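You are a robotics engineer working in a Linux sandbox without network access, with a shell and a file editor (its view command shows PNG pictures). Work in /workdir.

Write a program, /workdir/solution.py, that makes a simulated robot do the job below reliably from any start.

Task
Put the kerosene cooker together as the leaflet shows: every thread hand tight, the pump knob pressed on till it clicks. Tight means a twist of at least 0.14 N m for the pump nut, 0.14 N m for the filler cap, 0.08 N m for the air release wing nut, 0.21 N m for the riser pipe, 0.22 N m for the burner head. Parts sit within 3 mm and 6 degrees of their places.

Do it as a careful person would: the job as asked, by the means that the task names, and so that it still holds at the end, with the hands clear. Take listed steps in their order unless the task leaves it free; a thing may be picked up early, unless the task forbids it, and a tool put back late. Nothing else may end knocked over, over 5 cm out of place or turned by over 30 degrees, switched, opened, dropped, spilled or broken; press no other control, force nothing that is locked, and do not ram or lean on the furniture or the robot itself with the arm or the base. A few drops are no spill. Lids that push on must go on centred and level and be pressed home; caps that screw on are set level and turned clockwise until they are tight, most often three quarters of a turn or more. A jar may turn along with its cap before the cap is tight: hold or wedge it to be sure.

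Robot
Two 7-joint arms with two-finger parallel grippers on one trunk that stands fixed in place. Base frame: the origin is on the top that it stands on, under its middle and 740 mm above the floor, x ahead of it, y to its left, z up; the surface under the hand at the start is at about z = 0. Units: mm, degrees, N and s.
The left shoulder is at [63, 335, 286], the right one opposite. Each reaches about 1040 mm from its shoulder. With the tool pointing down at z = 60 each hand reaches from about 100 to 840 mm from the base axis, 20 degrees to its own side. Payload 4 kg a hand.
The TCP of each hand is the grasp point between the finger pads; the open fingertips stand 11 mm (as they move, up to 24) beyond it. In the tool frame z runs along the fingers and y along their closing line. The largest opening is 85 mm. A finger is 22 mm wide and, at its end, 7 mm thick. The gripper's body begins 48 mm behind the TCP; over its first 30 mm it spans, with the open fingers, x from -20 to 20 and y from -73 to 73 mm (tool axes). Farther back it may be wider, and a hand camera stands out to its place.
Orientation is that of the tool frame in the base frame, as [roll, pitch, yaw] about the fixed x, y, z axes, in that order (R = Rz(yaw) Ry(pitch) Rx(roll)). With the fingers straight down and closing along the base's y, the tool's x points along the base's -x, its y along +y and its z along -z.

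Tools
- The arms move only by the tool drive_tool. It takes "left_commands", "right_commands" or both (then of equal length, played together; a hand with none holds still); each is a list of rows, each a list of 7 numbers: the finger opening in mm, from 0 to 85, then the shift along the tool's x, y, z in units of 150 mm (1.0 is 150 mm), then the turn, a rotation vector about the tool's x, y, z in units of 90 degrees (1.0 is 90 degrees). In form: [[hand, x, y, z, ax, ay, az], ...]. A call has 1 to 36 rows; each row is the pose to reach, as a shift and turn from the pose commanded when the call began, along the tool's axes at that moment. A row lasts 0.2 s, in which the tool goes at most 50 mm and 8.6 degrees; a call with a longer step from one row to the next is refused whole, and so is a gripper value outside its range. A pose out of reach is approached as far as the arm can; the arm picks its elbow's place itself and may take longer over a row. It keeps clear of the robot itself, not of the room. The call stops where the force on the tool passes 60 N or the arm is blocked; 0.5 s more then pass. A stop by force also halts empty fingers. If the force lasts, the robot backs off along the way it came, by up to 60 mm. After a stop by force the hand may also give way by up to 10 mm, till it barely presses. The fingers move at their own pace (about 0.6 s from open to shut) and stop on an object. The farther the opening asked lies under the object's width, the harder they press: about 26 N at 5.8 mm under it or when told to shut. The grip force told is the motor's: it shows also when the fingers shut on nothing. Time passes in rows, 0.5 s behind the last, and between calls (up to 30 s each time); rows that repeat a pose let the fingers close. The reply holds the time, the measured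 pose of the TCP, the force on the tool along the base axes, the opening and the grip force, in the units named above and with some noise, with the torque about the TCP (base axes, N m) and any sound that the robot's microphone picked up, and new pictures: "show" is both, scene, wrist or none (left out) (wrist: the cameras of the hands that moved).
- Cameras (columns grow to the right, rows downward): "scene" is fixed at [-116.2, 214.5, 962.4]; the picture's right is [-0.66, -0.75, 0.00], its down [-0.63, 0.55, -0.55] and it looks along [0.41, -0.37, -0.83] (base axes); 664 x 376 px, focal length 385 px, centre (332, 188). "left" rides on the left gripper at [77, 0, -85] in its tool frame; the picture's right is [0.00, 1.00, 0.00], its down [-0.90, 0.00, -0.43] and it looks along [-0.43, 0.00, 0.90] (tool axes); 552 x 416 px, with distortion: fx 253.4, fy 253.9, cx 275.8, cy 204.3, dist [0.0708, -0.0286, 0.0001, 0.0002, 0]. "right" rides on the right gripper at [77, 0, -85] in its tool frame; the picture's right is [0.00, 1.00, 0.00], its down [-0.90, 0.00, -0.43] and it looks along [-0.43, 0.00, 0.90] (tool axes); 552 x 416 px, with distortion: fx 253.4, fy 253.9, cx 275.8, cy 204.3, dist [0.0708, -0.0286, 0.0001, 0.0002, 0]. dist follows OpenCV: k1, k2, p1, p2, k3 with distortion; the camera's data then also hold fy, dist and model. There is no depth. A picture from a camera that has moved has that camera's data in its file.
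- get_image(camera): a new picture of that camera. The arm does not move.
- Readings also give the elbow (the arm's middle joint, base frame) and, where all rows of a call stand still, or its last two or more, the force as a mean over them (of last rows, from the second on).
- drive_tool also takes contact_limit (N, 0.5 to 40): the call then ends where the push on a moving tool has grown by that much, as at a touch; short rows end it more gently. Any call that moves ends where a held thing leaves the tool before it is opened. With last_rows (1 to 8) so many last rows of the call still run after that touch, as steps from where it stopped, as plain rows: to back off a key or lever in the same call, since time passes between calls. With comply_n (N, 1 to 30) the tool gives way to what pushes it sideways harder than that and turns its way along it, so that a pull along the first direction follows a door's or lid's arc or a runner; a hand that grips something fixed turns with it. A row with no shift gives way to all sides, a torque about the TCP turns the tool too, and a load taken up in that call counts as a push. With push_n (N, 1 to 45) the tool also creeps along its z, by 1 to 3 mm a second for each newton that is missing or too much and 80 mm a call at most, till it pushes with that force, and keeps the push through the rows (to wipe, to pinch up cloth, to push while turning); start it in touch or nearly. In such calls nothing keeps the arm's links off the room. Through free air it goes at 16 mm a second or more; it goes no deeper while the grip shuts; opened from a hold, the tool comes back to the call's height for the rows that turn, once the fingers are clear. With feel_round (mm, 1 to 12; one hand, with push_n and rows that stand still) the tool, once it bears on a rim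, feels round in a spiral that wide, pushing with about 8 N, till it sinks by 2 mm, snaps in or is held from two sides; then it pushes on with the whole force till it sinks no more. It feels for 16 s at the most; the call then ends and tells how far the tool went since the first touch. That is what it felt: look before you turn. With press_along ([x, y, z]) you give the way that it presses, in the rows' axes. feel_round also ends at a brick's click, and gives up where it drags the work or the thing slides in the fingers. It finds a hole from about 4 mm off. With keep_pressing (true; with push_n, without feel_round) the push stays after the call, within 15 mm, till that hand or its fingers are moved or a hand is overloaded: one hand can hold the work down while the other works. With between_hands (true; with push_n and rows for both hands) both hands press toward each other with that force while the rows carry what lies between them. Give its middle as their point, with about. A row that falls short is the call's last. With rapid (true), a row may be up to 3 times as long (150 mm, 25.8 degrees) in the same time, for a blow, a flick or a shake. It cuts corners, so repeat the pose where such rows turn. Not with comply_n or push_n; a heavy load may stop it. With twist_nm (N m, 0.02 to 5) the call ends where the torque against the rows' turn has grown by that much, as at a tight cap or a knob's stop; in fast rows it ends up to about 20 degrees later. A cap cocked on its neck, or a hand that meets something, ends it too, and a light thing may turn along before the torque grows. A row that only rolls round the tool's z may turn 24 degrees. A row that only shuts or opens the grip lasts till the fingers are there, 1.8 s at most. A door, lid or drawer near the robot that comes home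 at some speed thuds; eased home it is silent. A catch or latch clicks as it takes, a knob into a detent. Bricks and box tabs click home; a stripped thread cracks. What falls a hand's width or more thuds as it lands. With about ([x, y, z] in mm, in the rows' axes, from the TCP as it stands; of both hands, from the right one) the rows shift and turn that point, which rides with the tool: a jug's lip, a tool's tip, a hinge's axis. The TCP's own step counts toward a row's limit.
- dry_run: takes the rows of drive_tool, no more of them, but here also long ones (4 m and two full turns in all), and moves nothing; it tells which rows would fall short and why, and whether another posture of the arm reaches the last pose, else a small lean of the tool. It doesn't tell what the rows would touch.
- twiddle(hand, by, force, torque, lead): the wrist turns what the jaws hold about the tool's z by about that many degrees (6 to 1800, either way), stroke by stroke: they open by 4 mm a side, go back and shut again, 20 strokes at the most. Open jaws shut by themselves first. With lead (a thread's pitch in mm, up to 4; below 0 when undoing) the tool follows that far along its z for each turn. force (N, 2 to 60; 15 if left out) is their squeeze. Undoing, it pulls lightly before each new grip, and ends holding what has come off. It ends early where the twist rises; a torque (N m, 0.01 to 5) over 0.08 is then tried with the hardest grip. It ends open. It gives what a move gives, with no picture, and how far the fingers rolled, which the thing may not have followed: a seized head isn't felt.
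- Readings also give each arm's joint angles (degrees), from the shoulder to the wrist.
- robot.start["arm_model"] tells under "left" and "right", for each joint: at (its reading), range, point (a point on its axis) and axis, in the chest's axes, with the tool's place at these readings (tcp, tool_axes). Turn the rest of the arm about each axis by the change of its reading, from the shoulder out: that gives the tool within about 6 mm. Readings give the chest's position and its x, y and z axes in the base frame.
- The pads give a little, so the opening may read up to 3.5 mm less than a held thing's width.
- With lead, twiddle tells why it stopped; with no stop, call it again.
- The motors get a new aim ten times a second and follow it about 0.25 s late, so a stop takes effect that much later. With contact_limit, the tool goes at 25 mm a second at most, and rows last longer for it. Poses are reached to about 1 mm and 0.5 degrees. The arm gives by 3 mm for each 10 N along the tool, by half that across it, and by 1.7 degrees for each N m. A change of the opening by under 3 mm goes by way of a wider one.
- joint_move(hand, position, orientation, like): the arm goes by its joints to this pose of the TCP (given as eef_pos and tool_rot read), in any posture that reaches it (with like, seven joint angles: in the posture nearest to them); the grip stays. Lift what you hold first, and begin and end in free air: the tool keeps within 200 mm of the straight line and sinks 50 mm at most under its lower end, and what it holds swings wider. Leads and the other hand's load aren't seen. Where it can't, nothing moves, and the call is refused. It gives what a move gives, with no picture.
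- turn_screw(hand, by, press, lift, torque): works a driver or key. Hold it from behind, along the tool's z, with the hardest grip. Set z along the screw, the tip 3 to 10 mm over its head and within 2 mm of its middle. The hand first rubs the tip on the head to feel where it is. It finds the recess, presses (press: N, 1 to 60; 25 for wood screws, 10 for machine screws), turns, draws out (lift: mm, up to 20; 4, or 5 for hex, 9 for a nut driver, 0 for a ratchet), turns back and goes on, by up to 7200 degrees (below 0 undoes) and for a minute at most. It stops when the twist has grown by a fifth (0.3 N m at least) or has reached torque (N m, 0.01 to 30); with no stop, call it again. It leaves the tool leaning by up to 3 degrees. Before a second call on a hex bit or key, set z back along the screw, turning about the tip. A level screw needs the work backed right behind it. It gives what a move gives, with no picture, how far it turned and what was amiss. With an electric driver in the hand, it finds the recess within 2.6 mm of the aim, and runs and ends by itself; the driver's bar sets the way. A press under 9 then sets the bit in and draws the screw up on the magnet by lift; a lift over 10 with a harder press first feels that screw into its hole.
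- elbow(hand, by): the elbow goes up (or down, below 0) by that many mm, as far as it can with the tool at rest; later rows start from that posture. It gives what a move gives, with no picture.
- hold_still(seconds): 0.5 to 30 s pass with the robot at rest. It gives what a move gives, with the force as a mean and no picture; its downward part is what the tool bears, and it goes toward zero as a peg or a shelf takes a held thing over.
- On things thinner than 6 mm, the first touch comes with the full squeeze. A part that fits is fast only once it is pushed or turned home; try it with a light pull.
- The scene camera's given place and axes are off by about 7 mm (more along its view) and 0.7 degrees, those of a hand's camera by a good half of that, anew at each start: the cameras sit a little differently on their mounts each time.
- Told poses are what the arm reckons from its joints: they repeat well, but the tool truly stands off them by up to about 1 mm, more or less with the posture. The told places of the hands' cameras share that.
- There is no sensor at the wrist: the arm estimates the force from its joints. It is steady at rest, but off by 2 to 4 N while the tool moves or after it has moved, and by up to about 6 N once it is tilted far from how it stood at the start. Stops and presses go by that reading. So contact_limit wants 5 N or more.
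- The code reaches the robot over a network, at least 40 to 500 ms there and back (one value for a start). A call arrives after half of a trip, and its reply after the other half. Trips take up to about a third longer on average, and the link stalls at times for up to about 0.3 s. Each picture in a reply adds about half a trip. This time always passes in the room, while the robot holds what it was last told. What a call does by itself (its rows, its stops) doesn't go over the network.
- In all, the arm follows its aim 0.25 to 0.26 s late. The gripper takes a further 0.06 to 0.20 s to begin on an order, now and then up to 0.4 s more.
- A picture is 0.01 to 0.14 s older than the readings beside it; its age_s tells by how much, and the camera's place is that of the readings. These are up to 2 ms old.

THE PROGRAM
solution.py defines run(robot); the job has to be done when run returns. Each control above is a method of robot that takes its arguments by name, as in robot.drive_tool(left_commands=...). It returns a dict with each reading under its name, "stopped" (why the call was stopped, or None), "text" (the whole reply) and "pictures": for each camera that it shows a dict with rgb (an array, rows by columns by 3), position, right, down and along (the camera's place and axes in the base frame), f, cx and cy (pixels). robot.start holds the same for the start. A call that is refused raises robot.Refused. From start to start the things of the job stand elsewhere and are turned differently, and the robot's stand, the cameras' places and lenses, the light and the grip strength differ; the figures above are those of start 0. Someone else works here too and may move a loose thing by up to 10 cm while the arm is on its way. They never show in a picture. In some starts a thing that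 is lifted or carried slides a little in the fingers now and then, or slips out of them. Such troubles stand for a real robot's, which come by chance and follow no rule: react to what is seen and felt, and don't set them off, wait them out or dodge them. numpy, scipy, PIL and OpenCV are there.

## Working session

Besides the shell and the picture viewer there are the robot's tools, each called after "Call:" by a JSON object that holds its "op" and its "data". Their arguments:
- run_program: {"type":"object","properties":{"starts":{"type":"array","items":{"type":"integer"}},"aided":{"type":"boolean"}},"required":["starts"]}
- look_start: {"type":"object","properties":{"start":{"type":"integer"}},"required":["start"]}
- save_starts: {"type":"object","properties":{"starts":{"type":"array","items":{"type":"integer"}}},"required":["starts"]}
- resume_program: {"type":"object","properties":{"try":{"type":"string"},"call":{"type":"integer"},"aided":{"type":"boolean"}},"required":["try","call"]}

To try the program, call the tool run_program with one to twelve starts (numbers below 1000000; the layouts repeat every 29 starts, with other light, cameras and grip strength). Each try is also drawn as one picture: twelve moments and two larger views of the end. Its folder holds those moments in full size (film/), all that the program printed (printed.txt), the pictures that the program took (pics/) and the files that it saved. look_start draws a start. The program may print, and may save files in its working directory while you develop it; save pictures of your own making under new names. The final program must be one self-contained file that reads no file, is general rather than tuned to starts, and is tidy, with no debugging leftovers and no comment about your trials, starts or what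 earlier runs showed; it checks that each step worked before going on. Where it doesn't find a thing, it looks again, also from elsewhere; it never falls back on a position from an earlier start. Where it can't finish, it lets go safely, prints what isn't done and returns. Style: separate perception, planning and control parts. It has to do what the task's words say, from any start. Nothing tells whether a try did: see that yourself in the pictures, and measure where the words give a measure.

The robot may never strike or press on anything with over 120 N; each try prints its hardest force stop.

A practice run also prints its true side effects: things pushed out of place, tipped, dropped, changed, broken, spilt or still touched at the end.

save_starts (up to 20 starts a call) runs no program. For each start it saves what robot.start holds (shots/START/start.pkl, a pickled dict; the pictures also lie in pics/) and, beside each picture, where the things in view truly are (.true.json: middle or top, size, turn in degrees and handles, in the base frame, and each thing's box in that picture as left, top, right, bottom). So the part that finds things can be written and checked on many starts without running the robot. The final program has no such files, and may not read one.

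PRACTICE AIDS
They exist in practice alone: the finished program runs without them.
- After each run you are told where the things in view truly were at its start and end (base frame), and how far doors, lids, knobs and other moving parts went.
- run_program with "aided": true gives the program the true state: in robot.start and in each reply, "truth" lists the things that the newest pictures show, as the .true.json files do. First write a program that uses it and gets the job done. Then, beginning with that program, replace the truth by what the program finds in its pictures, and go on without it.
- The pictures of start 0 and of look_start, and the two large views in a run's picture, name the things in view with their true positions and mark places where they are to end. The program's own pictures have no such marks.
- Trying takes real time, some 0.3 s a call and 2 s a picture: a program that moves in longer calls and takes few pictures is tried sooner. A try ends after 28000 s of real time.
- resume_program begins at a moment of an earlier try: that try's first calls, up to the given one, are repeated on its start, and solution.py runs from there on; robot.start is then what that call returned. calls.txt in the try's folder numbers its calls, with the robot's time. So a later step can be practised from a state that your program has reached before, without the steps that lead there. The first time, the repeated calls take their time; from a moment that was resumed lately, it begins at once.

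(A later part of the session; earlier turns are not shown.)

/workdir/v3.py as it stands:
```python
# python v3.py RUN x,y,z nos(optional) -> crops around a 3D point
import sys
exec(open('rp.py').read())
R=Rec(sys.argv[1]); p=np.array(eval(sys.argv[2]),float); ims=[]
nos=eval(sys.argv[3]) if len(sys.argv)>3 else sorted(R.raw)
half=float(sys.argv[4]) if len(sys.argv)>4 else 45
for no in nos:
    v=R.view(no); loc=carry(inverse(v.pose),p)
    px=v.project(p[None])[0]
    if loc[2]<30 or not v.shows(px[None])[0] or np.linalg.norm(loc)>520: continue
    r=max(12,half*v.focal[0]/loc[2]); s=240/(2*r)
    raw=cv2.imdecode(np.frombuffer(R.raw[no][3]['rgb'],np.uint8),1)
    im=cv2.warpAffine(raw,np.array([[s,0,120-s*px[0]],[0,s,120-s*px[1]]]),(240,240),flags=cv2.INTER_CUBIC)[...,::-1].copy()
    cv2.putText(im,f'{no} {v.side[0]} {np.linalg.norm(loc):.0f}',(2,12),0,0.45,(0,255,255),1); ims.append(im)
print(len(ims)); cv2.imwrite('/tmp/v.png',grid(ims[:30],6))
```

```bash
cd /workdir; cat runs/028_start104/log.txt | cut -c1-220 | head -250
```

```text
   0.0 #0 pid 25894 /workdir/runs/028_start104 04:01:37
  24.0 #15   went left [474.9 109.3 315. ] 1 tres 0.0 [28. 22.  0. 77. -0. 81. 80.]
  30.2 #18   went right [ 319.7 -480.   335. ] 1 tres 1.0 [-18.  -2.  12. 103.   0.  79.  -0.]
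  42.6 #19   went left [ 251.4 -196.2  315. ] 1 tres 0.0 [  71.   36.    2.   55.   -1.   89. -150.]
  59.3 #21   went left [554.4  67.1 315. ] 1 tres 0.0 [ 26.  36.  -4.  55.   2.  89. 149.]
  64.6 #23   went left [554.4  67.1 315. ] 1 tres 0.0 [27. 36. -2. 55.  1. 90. 80.]
  74.4 #25   went left [515.9 216.3 315. ] 1 tres 0.0 [ 14.  22.   0.  77.  -0.  81. -80.]
  75.2 #26   large tank q0.61 n2287 [320.7  -1.5  56.5] t0.0 3.4s
  81.4 #27   went left [316.  466.1 315. ] 1 tres 0.0 [-22.  -2.   6. 107.   0.  75. -80.]
  84.0 #29   went right [ 465.6 -438.7  335. ] 1 tres 0.0 [-14.  15.   1.  84.   0.  81.   0.]
  91.2 #31   went left [  -5.5 -135.4  315. ] 2 tres 0.0 [  97.   22.   -2.   77.    1.   81. -150.]
 108.8 #34   went left [515.9 443.7 315. ] 2 tres 0.0 [-14.  22.   0.  77.  -0.  81. 150.]
 116.3 #37   went left [  -5.5 -135.4  315. ] 2 tres 0.0 [96. 23. -3. 77.  1. 81. 79.]
 126.9 #40   went left [275.4 524.  315. ] 2 tres 0.0 [-41.  -2.   1. 107.   0.  75. -80.]
 132.7 #42   went left [356.9 627.  335. ] 1 tres 0.0 [-46.  15.  -1.  84.   0.  81.  -0.]
 139.3 #44   went right [ -5.5 135.4 315. ] 2 tres 0.0 [ 97.  22.  -2.  77.   1.  81. -81.]
 148.9 #48   went right [ 316.  -466.1  315. ] 2 tres 0.0 [-14.  -2.  14. 107.   1.  75. -80.]
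 158.7 #50   went right [ 603.3 -194.5  315. ] 1 tres 0.0 [13. 36. -2. 55.  1. 89. 79.]
 159.5 #51   large rts board q0.71 n1201 [ 361.4 -242.1    4. ] t0.0 1.0s
 159.5 #51   large od holder q0.61 n1010 [253.2 286.7  20. ] t0.0 1.1s
 159.5 #51   rods ['p plunger q0.39 n138 [250.5 182.1  46. ] t1.5', 'ooker leg q0.41 n321 [252.9 235.  105.5] t0.2', 'ooker leg q0.48 n338 [252.8 287.7 105.5] t0.5', 'ooker leg q0.47 n149 [253.  339.3 105.5] t0.5', 'ooke
 159.5 #51   large n support q0.57 n3053 [424.7 251.1  11. ] t0.0 1.4s
 170.2 #53   went left [320.7  -1.5 175. ] 2 tres 0.0 [ 51.  24.  -1. 102.   1.  54.  -1.]
 177.9 #55   went left [320.7  -1.5 175. ] 1 tres 0.0 [  52.   24.    1.  103.   -0.   53. -120.]
 191.6 #57   went left [320.7  -1.5 175. ] 1 tres 0.0 [ 50.  24.  -3. 103.   2.  53. 119.]
 199.9 #59   went left [479.9 330.  335. ] 1 tres 0.0 [ 1. 15.  2. 84. -1. 81.  1.]
 202.8 #60   went right [320.8  -0.6 175. ] 1 tres 0.0 [ 50.  24.  -3. 103.   2.  53. 118.]
 210.6 #62   went right [320.8  -0.6 175. ] 1 tres 0.0 [ 51.  24.  -1. 103.   0.  54.   0.]
 218.4 #64   went right [320.8  -0.6 175. ] 1 tres 0.0 [  53.   23.    2.  103.   -1.   53. -119.]
 219.2 #65   large rts board q0.69 n1272 [ 360.3 -243.7    4. ] t0.0 1.4s
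 219.2 #65   large od holder q0.65 n1011 [253.7 286.5  20. ] t0.0 1.7s
 219.2 #65   rods ['p plunger q0.40 n137 [250.7 182.3  46. ] t0.8', 'ooker leg q0.42 n322 [253.  234.9 105.5] t0.3', 'ooker leg q0.48 n336 [252.7 286.2 105.6] t0.5', 'ooker leg q0.46 n149 [253.4 338.9 105.5] t0.4', 'ooke
 219.2 #65   large n support q0.57 n3054 [425.  250.8  11. ] t0.0 3.1s
 219.2 #65   small 54.0s 
      pump nut q0.71 n194 [ 374.2 -304.2   15.6] t0.0 
      iller cap q0.70 n270 [ 474.3 -144.7   16.5] t0.0 
      ming dish q0.68 n438 [ 481.7 -436.2    6.4] t0.0 
      pump knob q0.67 n176 [ 170.7 -288.4   12.5] t0.0 
       wing nut q0.66 n154 [ 445.5 -298.9   22. ] t0.0 
      iser pipe q0.65 n325 [ 483.9 -374.6   39.6] t0.0 
      re washer q0.62 n212 [ 254.3 -150.7   17.6] t0.0 
      urner cap q0.51 n213 [99.9 62.6 14.6] t0.0 
      rner head q0.40 n495 [ 139.6 -424.7   26.2] t0.0 
      urner cap q0.33 n259 [ 194.9 -153.3   14.3] t87.5
 252.0 #66   went left [356.9 627.  335. ] 1 tres 0.0 [-44.  15.   2.  84.  -1.  82.   1.]
 254.2 #67   went right [ 99.9  62.6 220. ] 1 tres 0.0 [  83.   17.   -1.  103.    1.   60. -120.]
 255.0 #68   find_again v25 urner cap q0.69 n75 [100.7  62.9  14.6] t0.0 moved [ 0.8  0.3 -0. ]  0.1s
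 255.0 #68   scrutiny urner cap q0.51 n213 [99.9 62.6 14.6] t0.0 -> urner cap q0.69 n75 [100.7  62.9  14.6] t0.0 1 
 255.0 #68   scrutiny rner head q0.40 n495 [ 139.6 -424.7   26.2] t0.0 -> rner head q0.40 n495 [ 139.6 -424.7   26.2] t0.0 0 
 257.6 #69   went right [ 217.8 -123.4  130. ] 1 tres 0.0 [  52.   11.    0.  134.   -1.   34. -119.]
 258.4 #70   find_again v26 urner cap q0.54 n118 [ 194.9 -153.5   14. ] t88.6 moved [-0.  -0.2 -0.3]  0.8s
 266.1 #71   went right [ 217.8 -123.4  130. ] 1 tres 0.0 [ 50.  11.  -4. 134.   1.  35.  -2.]
 266.9 #72   find_again v27 urner cap q0.59 n228 [ 194.9 -153.5   14.1] t87.6 moved [-0.  -0.2 -0.2]  1.3s
 266.9 #72   scrutiny urner cap q0.33 n259 [ 194.9 -153.3   14.3] t87.5 -> urner cap q0.59 n228 [ 194.9 -153.5   14.1] t87.6 2 
 266.9 #72 == fibre washer cpu 80 mem 338 04:10:44
 266.9 #72   plan ('L', np.float64(2.2), 'lean 0', None) 1.2s
 274.1 #73   went right [ 319.7 -480.   335. ] 1 tres 0.0 [-11.  -2.  19. 103.   0.  79.  -0.]
 280.7 #75   went left [ 254.3 -150.7  157.8] 2 tres 0.0 [ 67.  36.  -1.  84.   1.  60. -69.]
 282.9 #77   find_again v28 re washer q0.59 n68 [ 253.3 -150.7   17.6] t0.0 moved [-1.   0.1 -0. ]  0.1s
 282.9 #77   followed re washer q0.59 n68 [ 253.3 -150.7   17.6] t0.0 1
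 285.1 #79   find_again v29 re washer q0.67 n166 [ 254.1 -150.5   17.6] t0.0 moved [0.8 0.2 0. ]  0.1s
 285.1 #79   followed re washer q0.67 n166 [ 254.1 -150.5   17.6] t0.0 2
 287.9 #80   probe 10 False left 0.7 part  [1.6, 1.3, -0.5]
 291.7 #82   lifted 24.8 42.9 [ 0.6  0.  21.6]
 297.9 #84   went left [320.7   0.1 140.6] 2 tres 0.0 [ 50.  26.  -2. 106.   2.  48.  -8.]
 298.7 #85   find_in_hand v30 q0.54 n96 d[-0.   0.1 -0. ] r[-0. -0.  0.] at [321.1  -0.8 120.4]  0.3s
 298.7 #85   find_cooker v30 q0.58 n578 d[-0.3 -0.3  0.1] at [320.8  -0.7   0.1] -89.8  0.1s
 301.1 #87   find_in_hand v31 q0.55 n94 d[-0.   0.1 -0. ] r[-0. -0.  0.] at [320.7  -0.2 102.7]  0.2s
 301.1 #87   find_cooker v31 q0.56 n569 d[0.  0.1 0. ] at [320.8  -0.6   0.1] -89.8  0.1s
 304.4 #89   probe 6 True left 8.7 part [320.6  -0.6  88.1] [1.5, 0.5, -0.7]
 307.4 #92   find_cooker v32 q0.59 n549 d[-0.2 -0.1 -0.1] at [320.6  -0.7   0. ] -89.9  0.1s
 307.4 #92   find_on_cooker v32 re washer q0.59 n87 [320.   -1.2  88.1] t0.4 d[-0.6 -0.5  0.6]  0.1s
 307.4 #92 == pump plunger cpu 83 mem 339 04:11:36
 307.4 #92   plan ('L', np.float64(1.4), 'lean 8', None) 0.9s
 310.3 #93   went left [267.3 170.5 208. ] 1 tres 0.0 [ 38.   7.   0. 119.  -0.  62.   0.]
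 312.1 #95   find_again v33 p plunger q0.48 n46 [250.6 182.8  46. ] t0.7 moved [-0.2  0.5  0. ]  0.1s
 312.1 #95   followed p plunger q0.48 n46 [250.6 182.8  46. ] t0.7 1
 314.4 #97   find_again v34 p plunger q0.52 n102 [250.6 182.9  46. ] t0.8 moved [-0.   0.1  0. ]  0.1s
 314.4 #97   followed p plunger q0.52 n102 [250.6 182.9  46. ] t0.8 2
 317.1 #98   probe 10 False left 0.8 part  [0.7, 0.4, -0.4]
 321.1 #100   lifted 6.1 41.9 [ 9.5 -0.  82.9]
 323.8 #101   went left [321.8 -56.5 221.4] 1 tres 0.0 [55. 31. -2. 81.  2. 76.  3.]
 324.6 #102   find_in_hand v35 q0.58 n93 d[-0.   0.2  0. ] r[-0. -0.  0.] at [320.5 -55.  178.4]  0.3s
 324.6 #102   find_cooker v35 q0.58 n509 d[-0.3  0.1  0. ] at [320.3  -0.5   0. ] -89.9  0.1s
 327.1 #104   find_in_hand v36 q0.56 n93 d[0.1 0.1 0. ] r[-0.  0.  0.] at [320.3 -54.6 159.2]  0.3s
 327.1 #104   find_cooker v36 q0.58 n480 d[-0.1 -0.1 -0. ] at [320.2  -0.6  -0. ] -89.9  0.1s
 333.4 #106   probe 6 True left 7.8 part [320.3 -53.9  78. ] [2.2, -0.2, 0.5]
 336.7 #109   find_cooker v37 q0.59 n504 d[ 0.1  0.3 -0. ] at [320.3  -0.4  -0. ] -89.9  0.1s
 336.7 #109   find_on_cooker v37 p plunger q0.52 n68 [320.3 -54.3 118. ] t0.1 d[-0.1 -0.   0.1]  0.1s
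 336.7 #109 == air release wing nut cpu 86 mem 339 04:12:15
 336.7 #109   plan ('R', np.float64(2.4), 'lean 0', None) 0.5s
 339.9 #110   went left [272.  117.9 335. ] 1 tres 0.0 [ 45.  -1.   0. 103.   0.  79.   0.]
 342.9 #111   went right [ 445.5 -298.9  166.1] 1 tres 0.0 [  3.  21.  -2. 110.   1.  50.  43.]
 345.3 #113   find_again v38  wing nut q0.32 n71 [ 446.2 -297.8   22. ] t0.0 moved [ 0.7  1.1 -0. ]  0.3s
 345.3 #113   followed  wing nut q0.32 n71 [ 446.2 -297.8   22. ] t0.0 1
 347.8 #115   find_again v39  wing nut q0.39 n166 [ 446.1 -297.7   22. ] t0.0 moved [-0.2  0.1  0. ]  0.6s
 347.8 #115   find_again v39  wing nut q0.37 n81 [ 446.3 -297.5   22. ] t0.0 moved [0.1 0.3 0. ]  0.4s
 347.8 #115   followed  wing nut q0.39 n166 [ 446.1 -297.7   22. ] t0.0 2
 351.4 #116   probe 10 False left 0.7 part  [0.2, 0.3, 1.2]
 354.2 #118   lifted 4.0 40.0 [-0.5 -0.  38.1]
 357.5 #119   went left [479.9 330.  335. ] 1 tres 0.0 [ 2. 15.  2. 84. -0. 81.  1.]
 362.8 #121   went right [263.8  -0.2 156.1] 2 tres 0.0 [ 58.  22.   1. 111.  -1.  48.  92.]
 363.6 #122   find_in_hand v40 q0.66 n5 d[ 0. -0.  0.] r[0. 0. 0.] at [264.4  -0.8 132.2]  0.0s
 363.6 #122   find_cooker v40 q0.68 n443 d[1.  0.2 0. ] at [321.2  -0.2  -0. ] -89.8  0.1s
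 365.8 #124   find_in_hand v41 q0.42 n6 d[ 0. -0.  0.] r[0. 0. 0.] at [265.    0.4 113.6]  0.1s
 365.8 #124   find_cooker v41 q0.65 n420 d[-0.1  0.2  0. ] at [321.2  -0.   -0. ] -89.8  0.1s
 368.4 #126   probe 6 True left 6.9 part [265.2  -0.1  92.4] [-0.2, -0.3, 0.0]
 375.5 #128   stroke 180/2160  twist -0.03 [265.5  -0.8 129.7] [ 48.4 -57.3]
 383.7 #131   stroke 360/2160  twist 0.01 [264.8  -0.9 128.6] [ 49.  -56.8]
 391.9 #134   stroke 540/2160  twist 0.04 [265.7  -0.7 128. ] [ 48.6 -56.5]
 400.5 #137   stroke 720/2160  twist 0.13 [264.4   0.3 127.4] [ 48.3 -57. ]
 408.8 #140   stroke 900/2160  twist 0.05 [265.5  -0.5 126.5] [ 48.5 -56.1]
 417.4 #143   stroke 1080/2160  twist 0.08 [264.    0.3 126.8] [ 49.2 -55.9]
 425.6 #146   stroke 1260/2160  twist 0.00 [265.2  -0.8 125.9] [ 49.3 -55.4]
 433.8 #149   stroke 1440/2160  twist 0.07 [266.   -0.3 125.8] [ 49.5 -55.1]
 442.1 #152   stroke 1620/2160  twist 0.02 [265.2   0.  125.3] [ 49.7 -55.2]
 450.1 #155   stroke 1800/2160  twist -0.09 [265.3  -0.2 124.8] [ 49.9 -55.1]
 458.7 #158   stroke 1980/2160  twist 0.04 [264.1   0.1 124.7] [ 49.7 -55.5]
 469.4 #161   stroke 2160/2160  twist 0.16 [265.9  -0.7 124. ] [ -38.9 -113.3]
 476.2 #164   stroke 2160/2160 RESISTED twist 0.10 [265.5  -0.9 124. ] [-85.2  31.6]
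 478.2 #166   find_cooker v42 q0.67 n520 d[-0.2 -1.   0.1] at [321.  -1.   0.] -90.8  0.1s
 478.2 #166   find_on_cooker v42  wing nut q0.65 n80 [264.6   0.   99.7] t0.1 d[-0.3  0.2 -0.4]  0.2s
 478.2 #166 == filler cap cpu 90 mem 339 04:15:38
 478.2 #166   plan ('R', np.float64(3.1), 'lean 0', None) 1.4s
 489.5 #169   went right [ 474.3 -144.7  154.8] 1 tres 0.0 [23. 29. -1. 98.  0. 53.  6.]
 491.3 #171   find_again v43 iller cap q0.52 n113 [ 474.4 -144.4   16.5] t0.0 moved [0.2 0.3 0. ]  0.3s
 491.3 #171   followed iller cap q0.52 n113 [ 474.4 -144.4   16.5] t0.0 1
 493.8 #173   find_again v44 iller cap q0.56 n270 [ 474.7 -144.2   16.4] t0.0 moved [ 0.2  0.2 -0.1]  0.7s
 493.8 #173   followed iller cap q0.56 n270 [ 474.7 -144.2   16.4] t0.0 2
 497.2 #174   probe 10 False left 0.6 part  [-0.3, -1.0, 0.6]
 500.6 #176   lifted 34.9 43.4 [-0.3 -0.  26.5]
 509.2 #178   went right [321.4  53.1 146.5] 2 tres 0.0 [ 55.  31.  -1.  97.   1.  52. 113.]
 510.0 #179   find_in_hand v45 q0.68 n150 d[0.4 0.  0.3] r[-0.  0. -0.] at [321.7  53.1 127.9]  0.3s
 510.0 #179   find_cooker v45 q0.61 n599 d[-0.4  0.3 -0.1] at [320.5  -0.7  -0. ] -90.8  0.2s
 512.7 #181   find_in_hand v46 q0.70 n150 d[0.1 0.  0.1] r[-0.  0. -0.] at [321.2  53.  110.7]  0.3s
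 512.7 #181   find_cooker v46 q0.58 n561 d[ 0.1 -0.1  0.1] at [320.7  -0.8   0.1] -90.8  0.1s
 516.0 #183   probe 6 True left 6.9 part [321.1  53.7  90.1] [-0.9, -1.2, 0.6]
 524.0 #185   stroke 230/1080  twist -0.06 [321.   53.8 115. ] [ 60.6 -76.3]
 534.5 #188   stroke 460/1080  twist -0.01 [321.   53.1 114.8] [ 68.8 -71.4]
 544.4 #191   stroke 690/1080  twist -0.01 [321.2  53.5 113.7] [ 73.4 -68.9]
 555.0 #194   stroke 920/1080  twist -0.04 [321.5  53.4 113.3] [ 73.1 -68.9]
 566.5 #197   stroke 1088/1080 RESISTED twist -0.17 [321.2  53.9 112.4] [-23.6 -69.7]
 573.6 #200   stroke 1092/1080 RESISTED twist -0.26 [321.   53.5 112.9] [-76.1  59.7]
 575.6 #202   find_cooker v47 q0.60 n522 d[-0.4  0.3  0. ] at [320.3  -0.6   0.1] -90.5  0.1s
 575.6 #202   find_on_cooker v47 iller cap q0.75 n156 [320.6  53.6  94.7] t0.3 d[-0.1  0.1  0.1]  0.1s
 575.6 #202 == pump nut cpu 95 mem 339 04:18:18
 575.6 #202   plan ('R', np.float64(3.0), 'lean 0', None) 1.6s
 583.9 #205   went left [465.6 438.7 335. ] 1 tres 0.0 [-15.  15.   0.  84.  -0.  81.   0.]
 590.0 #206   went right [ 374.2 -304.2  154.2] 1 tres 0.0 [  4.  14.   0. 123.  -0.  43.  -4.]
 592.0 #208   find_again v48 pump nut q0.49 n82 [ 374.5 -303.6   15.5] t0.0 moved [ 0.3  0.7 -0. ]  0.2s
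 592.0 #208   followed pump nut q0.49 n82 [ 374.5 -303.6   15.5] t0.0 1
 594.4 #210   find_again v49 pump nut q0.65 n198 [ 374.6 -303.4   15.4] t0.0 moved [ 0.1  0.1 -0.1]  0.1s
 594.4 #210   followed pump nut q0.65 n198 [ 374.6 -303.4   15.4] t0.0 2
 597.3 #211   probe 10 False left 0.5 part  [-0.3, 0.4, 0.7]
 600.4 #213   lifted 31.7 43.1 [-0.4 -0.  26.2]
 609.2 #215   went right [319.4 -54.4 209.3] 2 tres 0.0 [ 47.  16.   0. 107.   0.  57. 113.]
 610.0 #216   find_in_hand v50 q0.81 n95 d[0.2 0.  0.2] r[-0.  0. -0.] at [320.1 -54.6 190.1]  0.2s
 610.0 #216   find_cooker v50 q0.66 n652 d[-0.7  0.  -0.1] at [319.6  -0.5  -0. ] -90.6  0.2s
 612.5 #218   find_in_hand v51 q0.80 n95 d[-0.  0.  0.] r[-0.  0. -0.] at [318.3 -54.5 173. ]  0.2s
 612.5 #218   find_cooker v51 q0.65 n658 d[ 0.   0.4 -0. ] at [319.6  -0.2  -0. ] -90.5  0.2s
 620.2 #220   probe 6 True left 6.3 part [319.3 -54.  108.3] [-0.6, -1.2, 1.4]
 628.5 #222   stroke 230/1080  twist -0.03 [319.3 -53.9 133.7] [ 60.7 -79.4]
 638.6 #225   stroke 460/1080  twist 0.04 [318.4 -54.5 132.7] [ 83.3 -62.6]
 647.7 #228   stroke 690/1080  twist 0.05 [319.6 -54.  131.1] [ 83.  -61.8]
 657.6 #231   stroke 920/1080  twist 0.00 [318.3 -54.4 130.8] [ 83.2 -61.6]
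 668.7 #234   stroke 1080/1080 RESISTED twist -0.22 [318.6 -55.  129.8] [-41.9 -74.9]
 675.0 #237   stroke 1085/1080 RESISTED twist -0.14 [318.1 -55.1 130.1] [-91.8  43.4]
 677.2 #239   find_cooker v52 q0.62 n681 d[ 0.1 -1.7  0.1] at [319.7  -1.9   0. ] -91.1  0.2s
 677.2 #239   find_on_cooker v52 pump nut q0.62 n97 [318.9 -56.  111.1] t0.4 d[ 0.2 -0.1 -0.4]  0.1s
 677.2 #239 == pump knob cpu 100 mem 339 04:21:13
 677.2 #239   plan ('L', np.float64(4.5), 'lean 8', None) 0.8s
 690.4 #242   went right [ 319.7 -480.   335. ] 1 tres 0.0 [-11.  -2.  19. 103.   0.  79.  -0.]
 696.0 #244   went left [ 188.6 -288.4  152.7] 2 tres 0.0 [ 74.  53.  -1.  51.  -7.  78. -73.]
 698.0 #246   find_again v53 pump knob q0.57 n78 [ 170.4 -288.    12.5] t0.0 moved [-0.2  0.4 -0. ]  0.3s
 698.0 #246   followed pump knob q0.57 n78 [ 170.4 -288.    12.5] t0.0 1
 700.5 #248   find_again v54 pump knob q0.64 n196 [ 170.5 -288.    12.4] t0.0 moved [ 0.1 -0.  -0.1]  0.1s
 700.5 #248   followed pump knob q0.64 n196 [ 170.5 -288.    12.4] t0.0 2
 703.2 #249   probe 10 False left 0.8 part  [-0.2, 0.9, 0.0]
 706.3 #251   lifted 25.6 34.8 [ 4.2 -0.  33.8]
 710.4 #252 HEARD thud
 710.4 #252 STOPPED left stopped (left hand): the held thing left the tool; the commanded pose is now the measured one [ 304. -111.  295.] [2.0, -1.0, -2.4]
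 710.4 #252 SETBACK the left arm was stopped on its way None swing<follow<travel<approach<align<insert<mount
 715.6 #254 SETBACK it slipped out of the fingers [ 257.3 -173.5  218.7] call<swing<follow<travel<approach<set_down<put_bac
 715.6 #254 SEARCH pump knob [ 257.3 -173.5  218.7]
 719.4 #255   went left [ 257.3 -173.5  210. ] 1 tres 0.0 [  69.   36.    0.   75.   -0.   70. -120.]
 728.5 #258   went left [ 257.3 -173.5  210. ] 1 tres 0.0 [68. 36. -2. 74.  1. 70. -1.]
 729.3 #259   small 0.4s 
      pump knob q0.59 n127 [ 271.9 -182.8   20.5] t0.0
 729.3 #259   plan ('R', np.float64(3.3), 'lean 8', None) 2.3s
 734.7 #260   went left [319.7 180.  335. ] 1 tres 0.0 [ 34.  -1.   4. 103.   0.  79.   0.]
 738.0 #261   went right [ 271.9 -164.8  160.8] 1 tres 0.0 [ 44.  12.  -1. 126.   8.  49.  40.]
 740.1 #263   find_again v57 pump knob q0.58 n78 [ 272.8 -182.8   20.5] t0.0 moved [ 1. -0. -0.]  0.4s
 740.1 #263   followed pump knob q0.58 n78 [ 272.8 -182.8   20.5] t0.0 1
 742.6 #265   find_again v58 pump knob q0.65 n195 [ 272.8 -182.8   20.5] t0.0 moved [ 0.   0.1 -0. ]  0.2s
 742.6 #265   followed pump knob q0.65 n195 [ 272.8 -182.8   20.5] t0.0 2
 745.4 #266   probe 10 False left 1.0 part  [-0.3, 0.2, -0.1]
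 748.2 #268   lifted 25.6 39.0 [ 3.3 -0.  34.3]
 750.7 #269   went left [479.9 330.  335. ] 1 tres 0.0 [ 1. 15.  1. 84. -0. 82.  1.]
 755.5 #271   went right [319.7 -54.9 217.5] 2 tres 0.0 [46. 21. -1. 99. -0. 68. -3.]
 756.3 #272   find_in_hand v59 q0.80 n106 d[1.1 0.  7.7] r[ 0.  0. -0.] at [318.5 -56.6 187.9]  0.2s
 756.3 #272   find_cooker v59 q0.65 n593 d[-0.8 -0.1 -0.1] at [319.   -2.   -0.1] -91.1  0.2s
 760.0 #274   went right [318.6 -54.7 225.2] 2 tres 0.0 [45. 20. -4. 98.  3. 70.  9.]
 760.8 #275   find_in_hand v60 q0.76 n107 d[0.4 0.  0.3] r[-0.  0. -0.] at [318.5 -55.2 194.6]  0.2s
 760.8 #275   find_cooker v60 q0.70 n557 d[-0.1  0.2  0. ] at [318.9  -1.8  -0. ] -91.1  0.2s
 763.3 #277   find_in_hand v61 q0.81 n107 d[0.1 0.  0.1] r[ 0.  0. -0.] at [318.  -56.  177.9]  0.3s
 763.3 #277   find_cooker v61 q0.68 n568 d[ 0.   0.1 -0. ] at [318.9  -1.7  -0. ] -91.1  0.2s
 766.9 #279 HEARD snap
 766.9 #279   probe 6 True left 6.7 part [317.9 -54.7 149.1] [1.0, -0.3, 0.0]
 768.9 #280   probe 18 True left 16.3 part [318.5 -54.4 149.3] [-0.2, -0.5, 0.1]
 772.1 #283   find_cooker v62 q0.69 n513 d[ 0.1 -0.1 -0. ] at [319.   -1.8  -0.1] -91.2  0.2s
 772.1 #283   find_on_cooker v62 pump knob q0.51 n110 [317.8 -55.8 161.3] t0.2 d[-0.2 -0.1 -0.1]  0.1s
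 772.1 #283 == riser pipe cpu 110 mem 339 04:23:18
 772.1 #283   plan ('R', np.float64(3.9), 'lean 0', None) 1.2s
 776.9 #284   went right [ 483.9 -374.6  154.6] 1 tres 0.0 [ -6.  26.   0. 104.  -0.  50.   6.]
 778.7 #286   find_again v63 iser pipe q0.41 n139 [ 484.1 -373.3   39.6] t0.0 moved [0.2 1.2 0. ]  0.5s
 778.7 #286   followed iser pipe q0.41 n139 [ 484.1 -373.3   39.6] t0.0 1
 781.4 #288   find_again v64 iser pipe q0.59 n346 [ 484.3 -373.5   39.7] t0.0 moved [ 0.2 -0.2  0.1]  1.2s
 781.4 #288   followed iser pipe q0.59 n346 [ 484.3 -373.5   39.7] t0.0 2
 785.1 #289   probe 10 False left 1.0 part  [0.1, 0.5, 0.1]
 788.2 #291   lifted 27.4 43.1 [-0.5 -0.  25.9]
 795.3 #293   went right [318.7  -1.4 144.8] 2 tres 0.0 [ 51.  26.  -0. 106.   0.  48.  77.]
 796.1 #294   find_in_hand v65 q0.68 n205 d[0.3 0.2 0.3] r[ 0. -0. -0.] at [319.2  -1.6 149.9]  0.3s
 796.1 #294   find_cooker v65 q0.62 n667 d[0.3 0.4 0.1] at [319.3  -1.4  -0. ] -91.0  0.2s
 798.7 #296   find_in_hand v66 q0.71 n204 d[0.  0.1 0.1] r[ 0. -0. -0.] at [319.2  -1.5 132.7]  0.4s
 798.7 #296   find_cooker v66 q0.58 n668 d[-0.  0.  0.] at [319.3  -1.4   0. ] -91.0  0.2s
 801.7 #298   probe 6 True left 7.1 part [319.1  -1.   93.3] [0.1, 0.5, 0.5]
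 805.7 #300   stroke 80/1080  twist -0.05 [319.6  -0.9 119.1] [20.7 11. ]
 811.9 #303   stroke 160/1080  twist -0.03 [319.4  -1.4 118.4] [21.5 11.9]
 818.0 #306   stroke 240/1080  twist -0.02 [318.9  -1.7 118.5] [20.8 11.4]
 823.5 #309   stroke 320/1080  twist -0.02 [319.2  -1.2 117.7] [20.9 12.2]
 830.4 #312   stroke 400/1080  twist 0.03 [319.5  -1.1 117.8] [21.2 11.7]
 837.0 #315   stroke 480/1080  twist -0.03 [319.2  -1.3 118.1] [21.1 12. ]
 842.5 #318   stroke 560/1080  twist 0.00 [319.5  -1.  117.6] [21.  11.8]
 848.4 #321   stroke 640/1080  twist 0.01 [319.4  -1.2 117.7] [20.9 12. ]
 855.3 #324   stroke 720/1080  twist -0.05 [319.3  -1.5 116.5] [21.1 12. ]
 861.4 #327   stroke 800/1080  twist -0.06 [319.3  -1.3 115.9] [21.5 12.8]
 867.6 #330   stroke 880/1080  twist 0.01 [319.3  -0.8 116.6] [21.  12.3]
 873.9 #333   stroke 960/1080  twist 0.01 [319.   -0.8 115.7] [21.7 12.4]
 880.5 #336   stroke 1040/1080  twist 0.00 [319.4  -1.3 116. ] [-14.4 -12.7]
 886.9 #339   stroke 1083/1080 RESISTED twist -0.23 [319.6  -1.  115.8] [-59.5  -7.8]
 892.1 #342   stroke 1096/1080 RESISTED twist -0.32 [319.1  -0.6 115.3] [-84.4   6.9]
 894.2 #344   find_cooker v67 q0.63 n627 d[ 0.5 -0.6  0.1] at [319.8  -2.    0.1] -91.1  0.1s
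 894.2 #344   find_on_cooker v67 iser pipe q0.62 n207 [319.6  -1.5 121.1] t0.4 d[-0.1  0.3  0.5]  0.1s
 894.2 #344 == priming dish cpu 116 mem 351 04:26:36
 894.2 #344   plan ('R', np.float64(1.3), 'lean 0', None) 0.3s
 905.2 #347   went right [ 481.7 -436.2  142.3] 1 tres 0.0 [-13.  28.   1. 103.  -0.  50. -45.]
 907.2 #349   find_again v68 ming dish q0.76 n230 [ 482.  -436.3    6.5] t0.0 moved [ 0.3 -0.2  0. ]  0.1s
 907.2 #349   followed ming dish q0.76 n230 [ 482.  -436.3    6.5] t0.0 1
 909.5 #351   find_again v69 ming dish q0.81 n557 [ 482.  -436.4    6.2] t0.0 moved [ 0.  -0.1 -0.2]  0.2s
 909.5 #351   followed ming dish q0.81 n557 [ 482.  -436.4    6.2] t0.0 2
```

```bash
cd /workdir; sed -n '/== inner/,$p' runs/028_start104/log.txt | cut -c1-220 | head -120; python v3.py 028_start104 500,-10,12 "range(83,101)"
```

```text
1094.9 #434 == inner burner cap cpu 134 mem 479 04:32:09
1094.9 #434   plan ('L', np.float64(12.3), 'lean 58', (array([500., -10.,   0.]), 0)) 8.0s
1113.3 #437   went left [ 116.4 -144.8  133.3] 1 tres 0.0 [100.  36.  -2. 100.  39.  55.  58.]
1115.4 #439   find_again v85 urner cap q0.52 n290 [ 194.8 -153.4   13.6] t88.7 moved [-0.1  0.  -0.5]  1.8s
1115.4 #439   find_again v85 urner cap q0.56 n64 [ 192.7 -152.8   14.2] t90.3 moved [-2.2  0.7  0.1]  0.4s
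1115.4 #439   followed urner cap q0.52 n290 [ 194.8 -153.4   13.6] t88.7 3
1119.8 #441   find_again v86 urner cap q0.52 n373 [ 194.7 -153.    12.8] t89.0 moved [-0.1  0.4 -0.8]  2.2s
1119.8 #441   followed urner cap q0.52 n373 [ 194.7 -153.    12.8] t89.0 4
1124.7 #442   probe 10 False left 0.4 part  [1.2, -1.9, -1.5]
1128.0 #444   lifted 26.3 43.1 [-18.5  -0.   28.1]
1140.1 #448   went left [500.    4.1  75.5] 4 tres 0.0 [  4.  54.  -6. 107. -83.  53. 156.]
1140.9 #449   find_in_hand v87 q0.85 n59 d[-0.1  0.  -0.1] r[-0. -0. -0.] at [499.7 -10.4  55.3]  0.2s
1144.3 #451   probe 6 True left 7.3 part [500.1  -9.3   0.4] [0.2, 0.5, -0.5]
1147.1 #453   plan ('L', np.float64(2.4), 'lean 0', None) 2.6s
1160.3 #455   went left [500.  -10.  152.6] 2 tres 0.0 [38. 41.  1. 76. -1. 64.  8.]
1162.1 #457   find_again v88 urner cap q0.22 n96 [498.   -8.8  13.4] t86.9 moved [-2.   1.2  3. ]  0.5s
1162.1 #457   followed urner cap q0.22 n96 [498.   -8.8  13.4] t86.9 1
1162.1 #457 SETBACK it isn't where it was seen [500.  -10.   10.5] confirm<take
1162.1 #457 SEARCH inner burner cap [500.  -10.   10.5]
1164.2 #458   went left [500. -10. 210.] 1 tres 0.0 [39. 38.  3. 71. -1. 72.  1.]
1173.2 #461   went left [500. -10. 210.] 1 tres 0.0 [ 37.  38.  -1.  71.   1.  71. 120.]
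1174.0 #462   small 5.3s
1182.3 #463   went left [476.1 -44.7 315. ] 1 tres 0.0 [42. 36.  1. 55. -1. 89. 80.]
1187.5 #465   went left [476.1 -44.7 315. ] 1 tres 0.0 [ 40.  36.  -4.  55.   2.  89. 149.]
1196.8 #467   went left [476.1 -44.7 315. ] 1 tres 0.0 [42. 36.  1. 55. -1. 90.  1.]
1206.1 #469   went left [476.1 -44.7 315. ] 1 tres 0.0 [  43.   36.    3.   55.   -2.   89. -148.]
1219.3 #471   went left [554.4  67.1 315. ] 1 tres 0.0 [27. 36. -2. 55.  1. 89. 79.]
1220.1 #472   small 11.6s
1240.8 #473   went left [ 90.2  41.6 315. ] 1 tres 0.0 [ 75.  -2.  -9. 107.  -0.  75. -79.]
1250.6 #475   went left [341.3 400.2 315. ] 1 tres 0.0 [ -4.  -2.  10. 107.   0.  75.  80.]
1261.3 #478   went left [ 109.  -137.4  315. ] 2 tres 0.0 [ 82.  22.  -3.  77.   1.  80. -81.]
1268.8 #481   went left [316.  466.1 315. ] 2 tres 0.0 [-27.  -2.   1. 107.   0.  75. -80.]
1275.7 #484   went left [ 251.4 -196.2  315. ] 2 tres 0.0 [ 69.  36.  -2.  55.   1.  90. -81.]
1285.5 #486   went left [439.9 330.  315. ] 1 tres 0.0 [ 0. 10.  1. 94. -0. 76. 80.]
1291.4 #488   went right [ 341.3 -400.2  315. ] 1 tres 0.0 [ -5.  -2.   9. 107.   0.  75.  80.]
1296.7 #490   went right [ 619.9 -330.   315. ] 1 tres 0.0 [ -1.  36.  -2.  55.   1.  90. 150.]
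1302.5 #492   went left [168.6 735.7 335. ] 1 tres 0.0 [-73.  15.   3.  84.  -1.  82.   1.]
1315.7 #494   went right [ -5.5 135.4 315. ] 2 tres 0.0 [ 98.  22.  -1.  77.   0.  81. -80.]
1323.3 #497   went right [ 428.6 -421.9  315. ] 2 tres 0.0 [-11.  10.   4.  94.  -1.  76. -79.]
1332.5 #499   went left [619.9 330.  315. ] 1 tres 0.0 [ -2.  36.  -3.  54.   2.  90. 149.]
1346.7 #502   went left [  -5.5 -135.4  315. ] 2 tres 0.0 [ 97.  22.  -1.  77.   1.  81. -80.]
1347.5 #503   small 16.3s
1377.3 #505   went left [159.1 602.5 315. ] 2 tres 0.0 [-67.  -2.   3. 107.   0.  75. 150.]
1380.3 #507   went left [275.4 524.  315. ] 1 tres 0.0 [-52.  -2. -10. 107.  -0.  75. 151.]
1384.4 #509   went left [554.4 592.9 315. ] 1 tres 0.0 [-29.  36.  -1.  54.   1.  90. 150.]
1386.8 #511   went left [603.3 465.5 315. ] 1 tres 0.0 [-17.  36.  -6.  55.   4.  89. 148.]
1400.1 #513   went right [ 603.3 -465.5  315. ] 1 tres 0.0 [-15.  36.  -2.  55.   1.  90. 149.]
1404.9 #516   went right [ 275.4 -524.   315. ] 2 tres 2.0 [-34.  -2.   8. 107.   0.  75. 150.]
1418.9 #519   went left [ 19.5 617.2 315. ] 2 tres 0.0 [-82.  -2.  16. 107.   0.  75. -80.]
1432.3 #521   went left [272.4 645.  315. ] 1 tres 0.0 [-57.  10.  -1.  94.   0.  76. 149.]
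1433.1 #522   small 16.4s
1433.1 #522 END cpu 208 04:38:11
9
```

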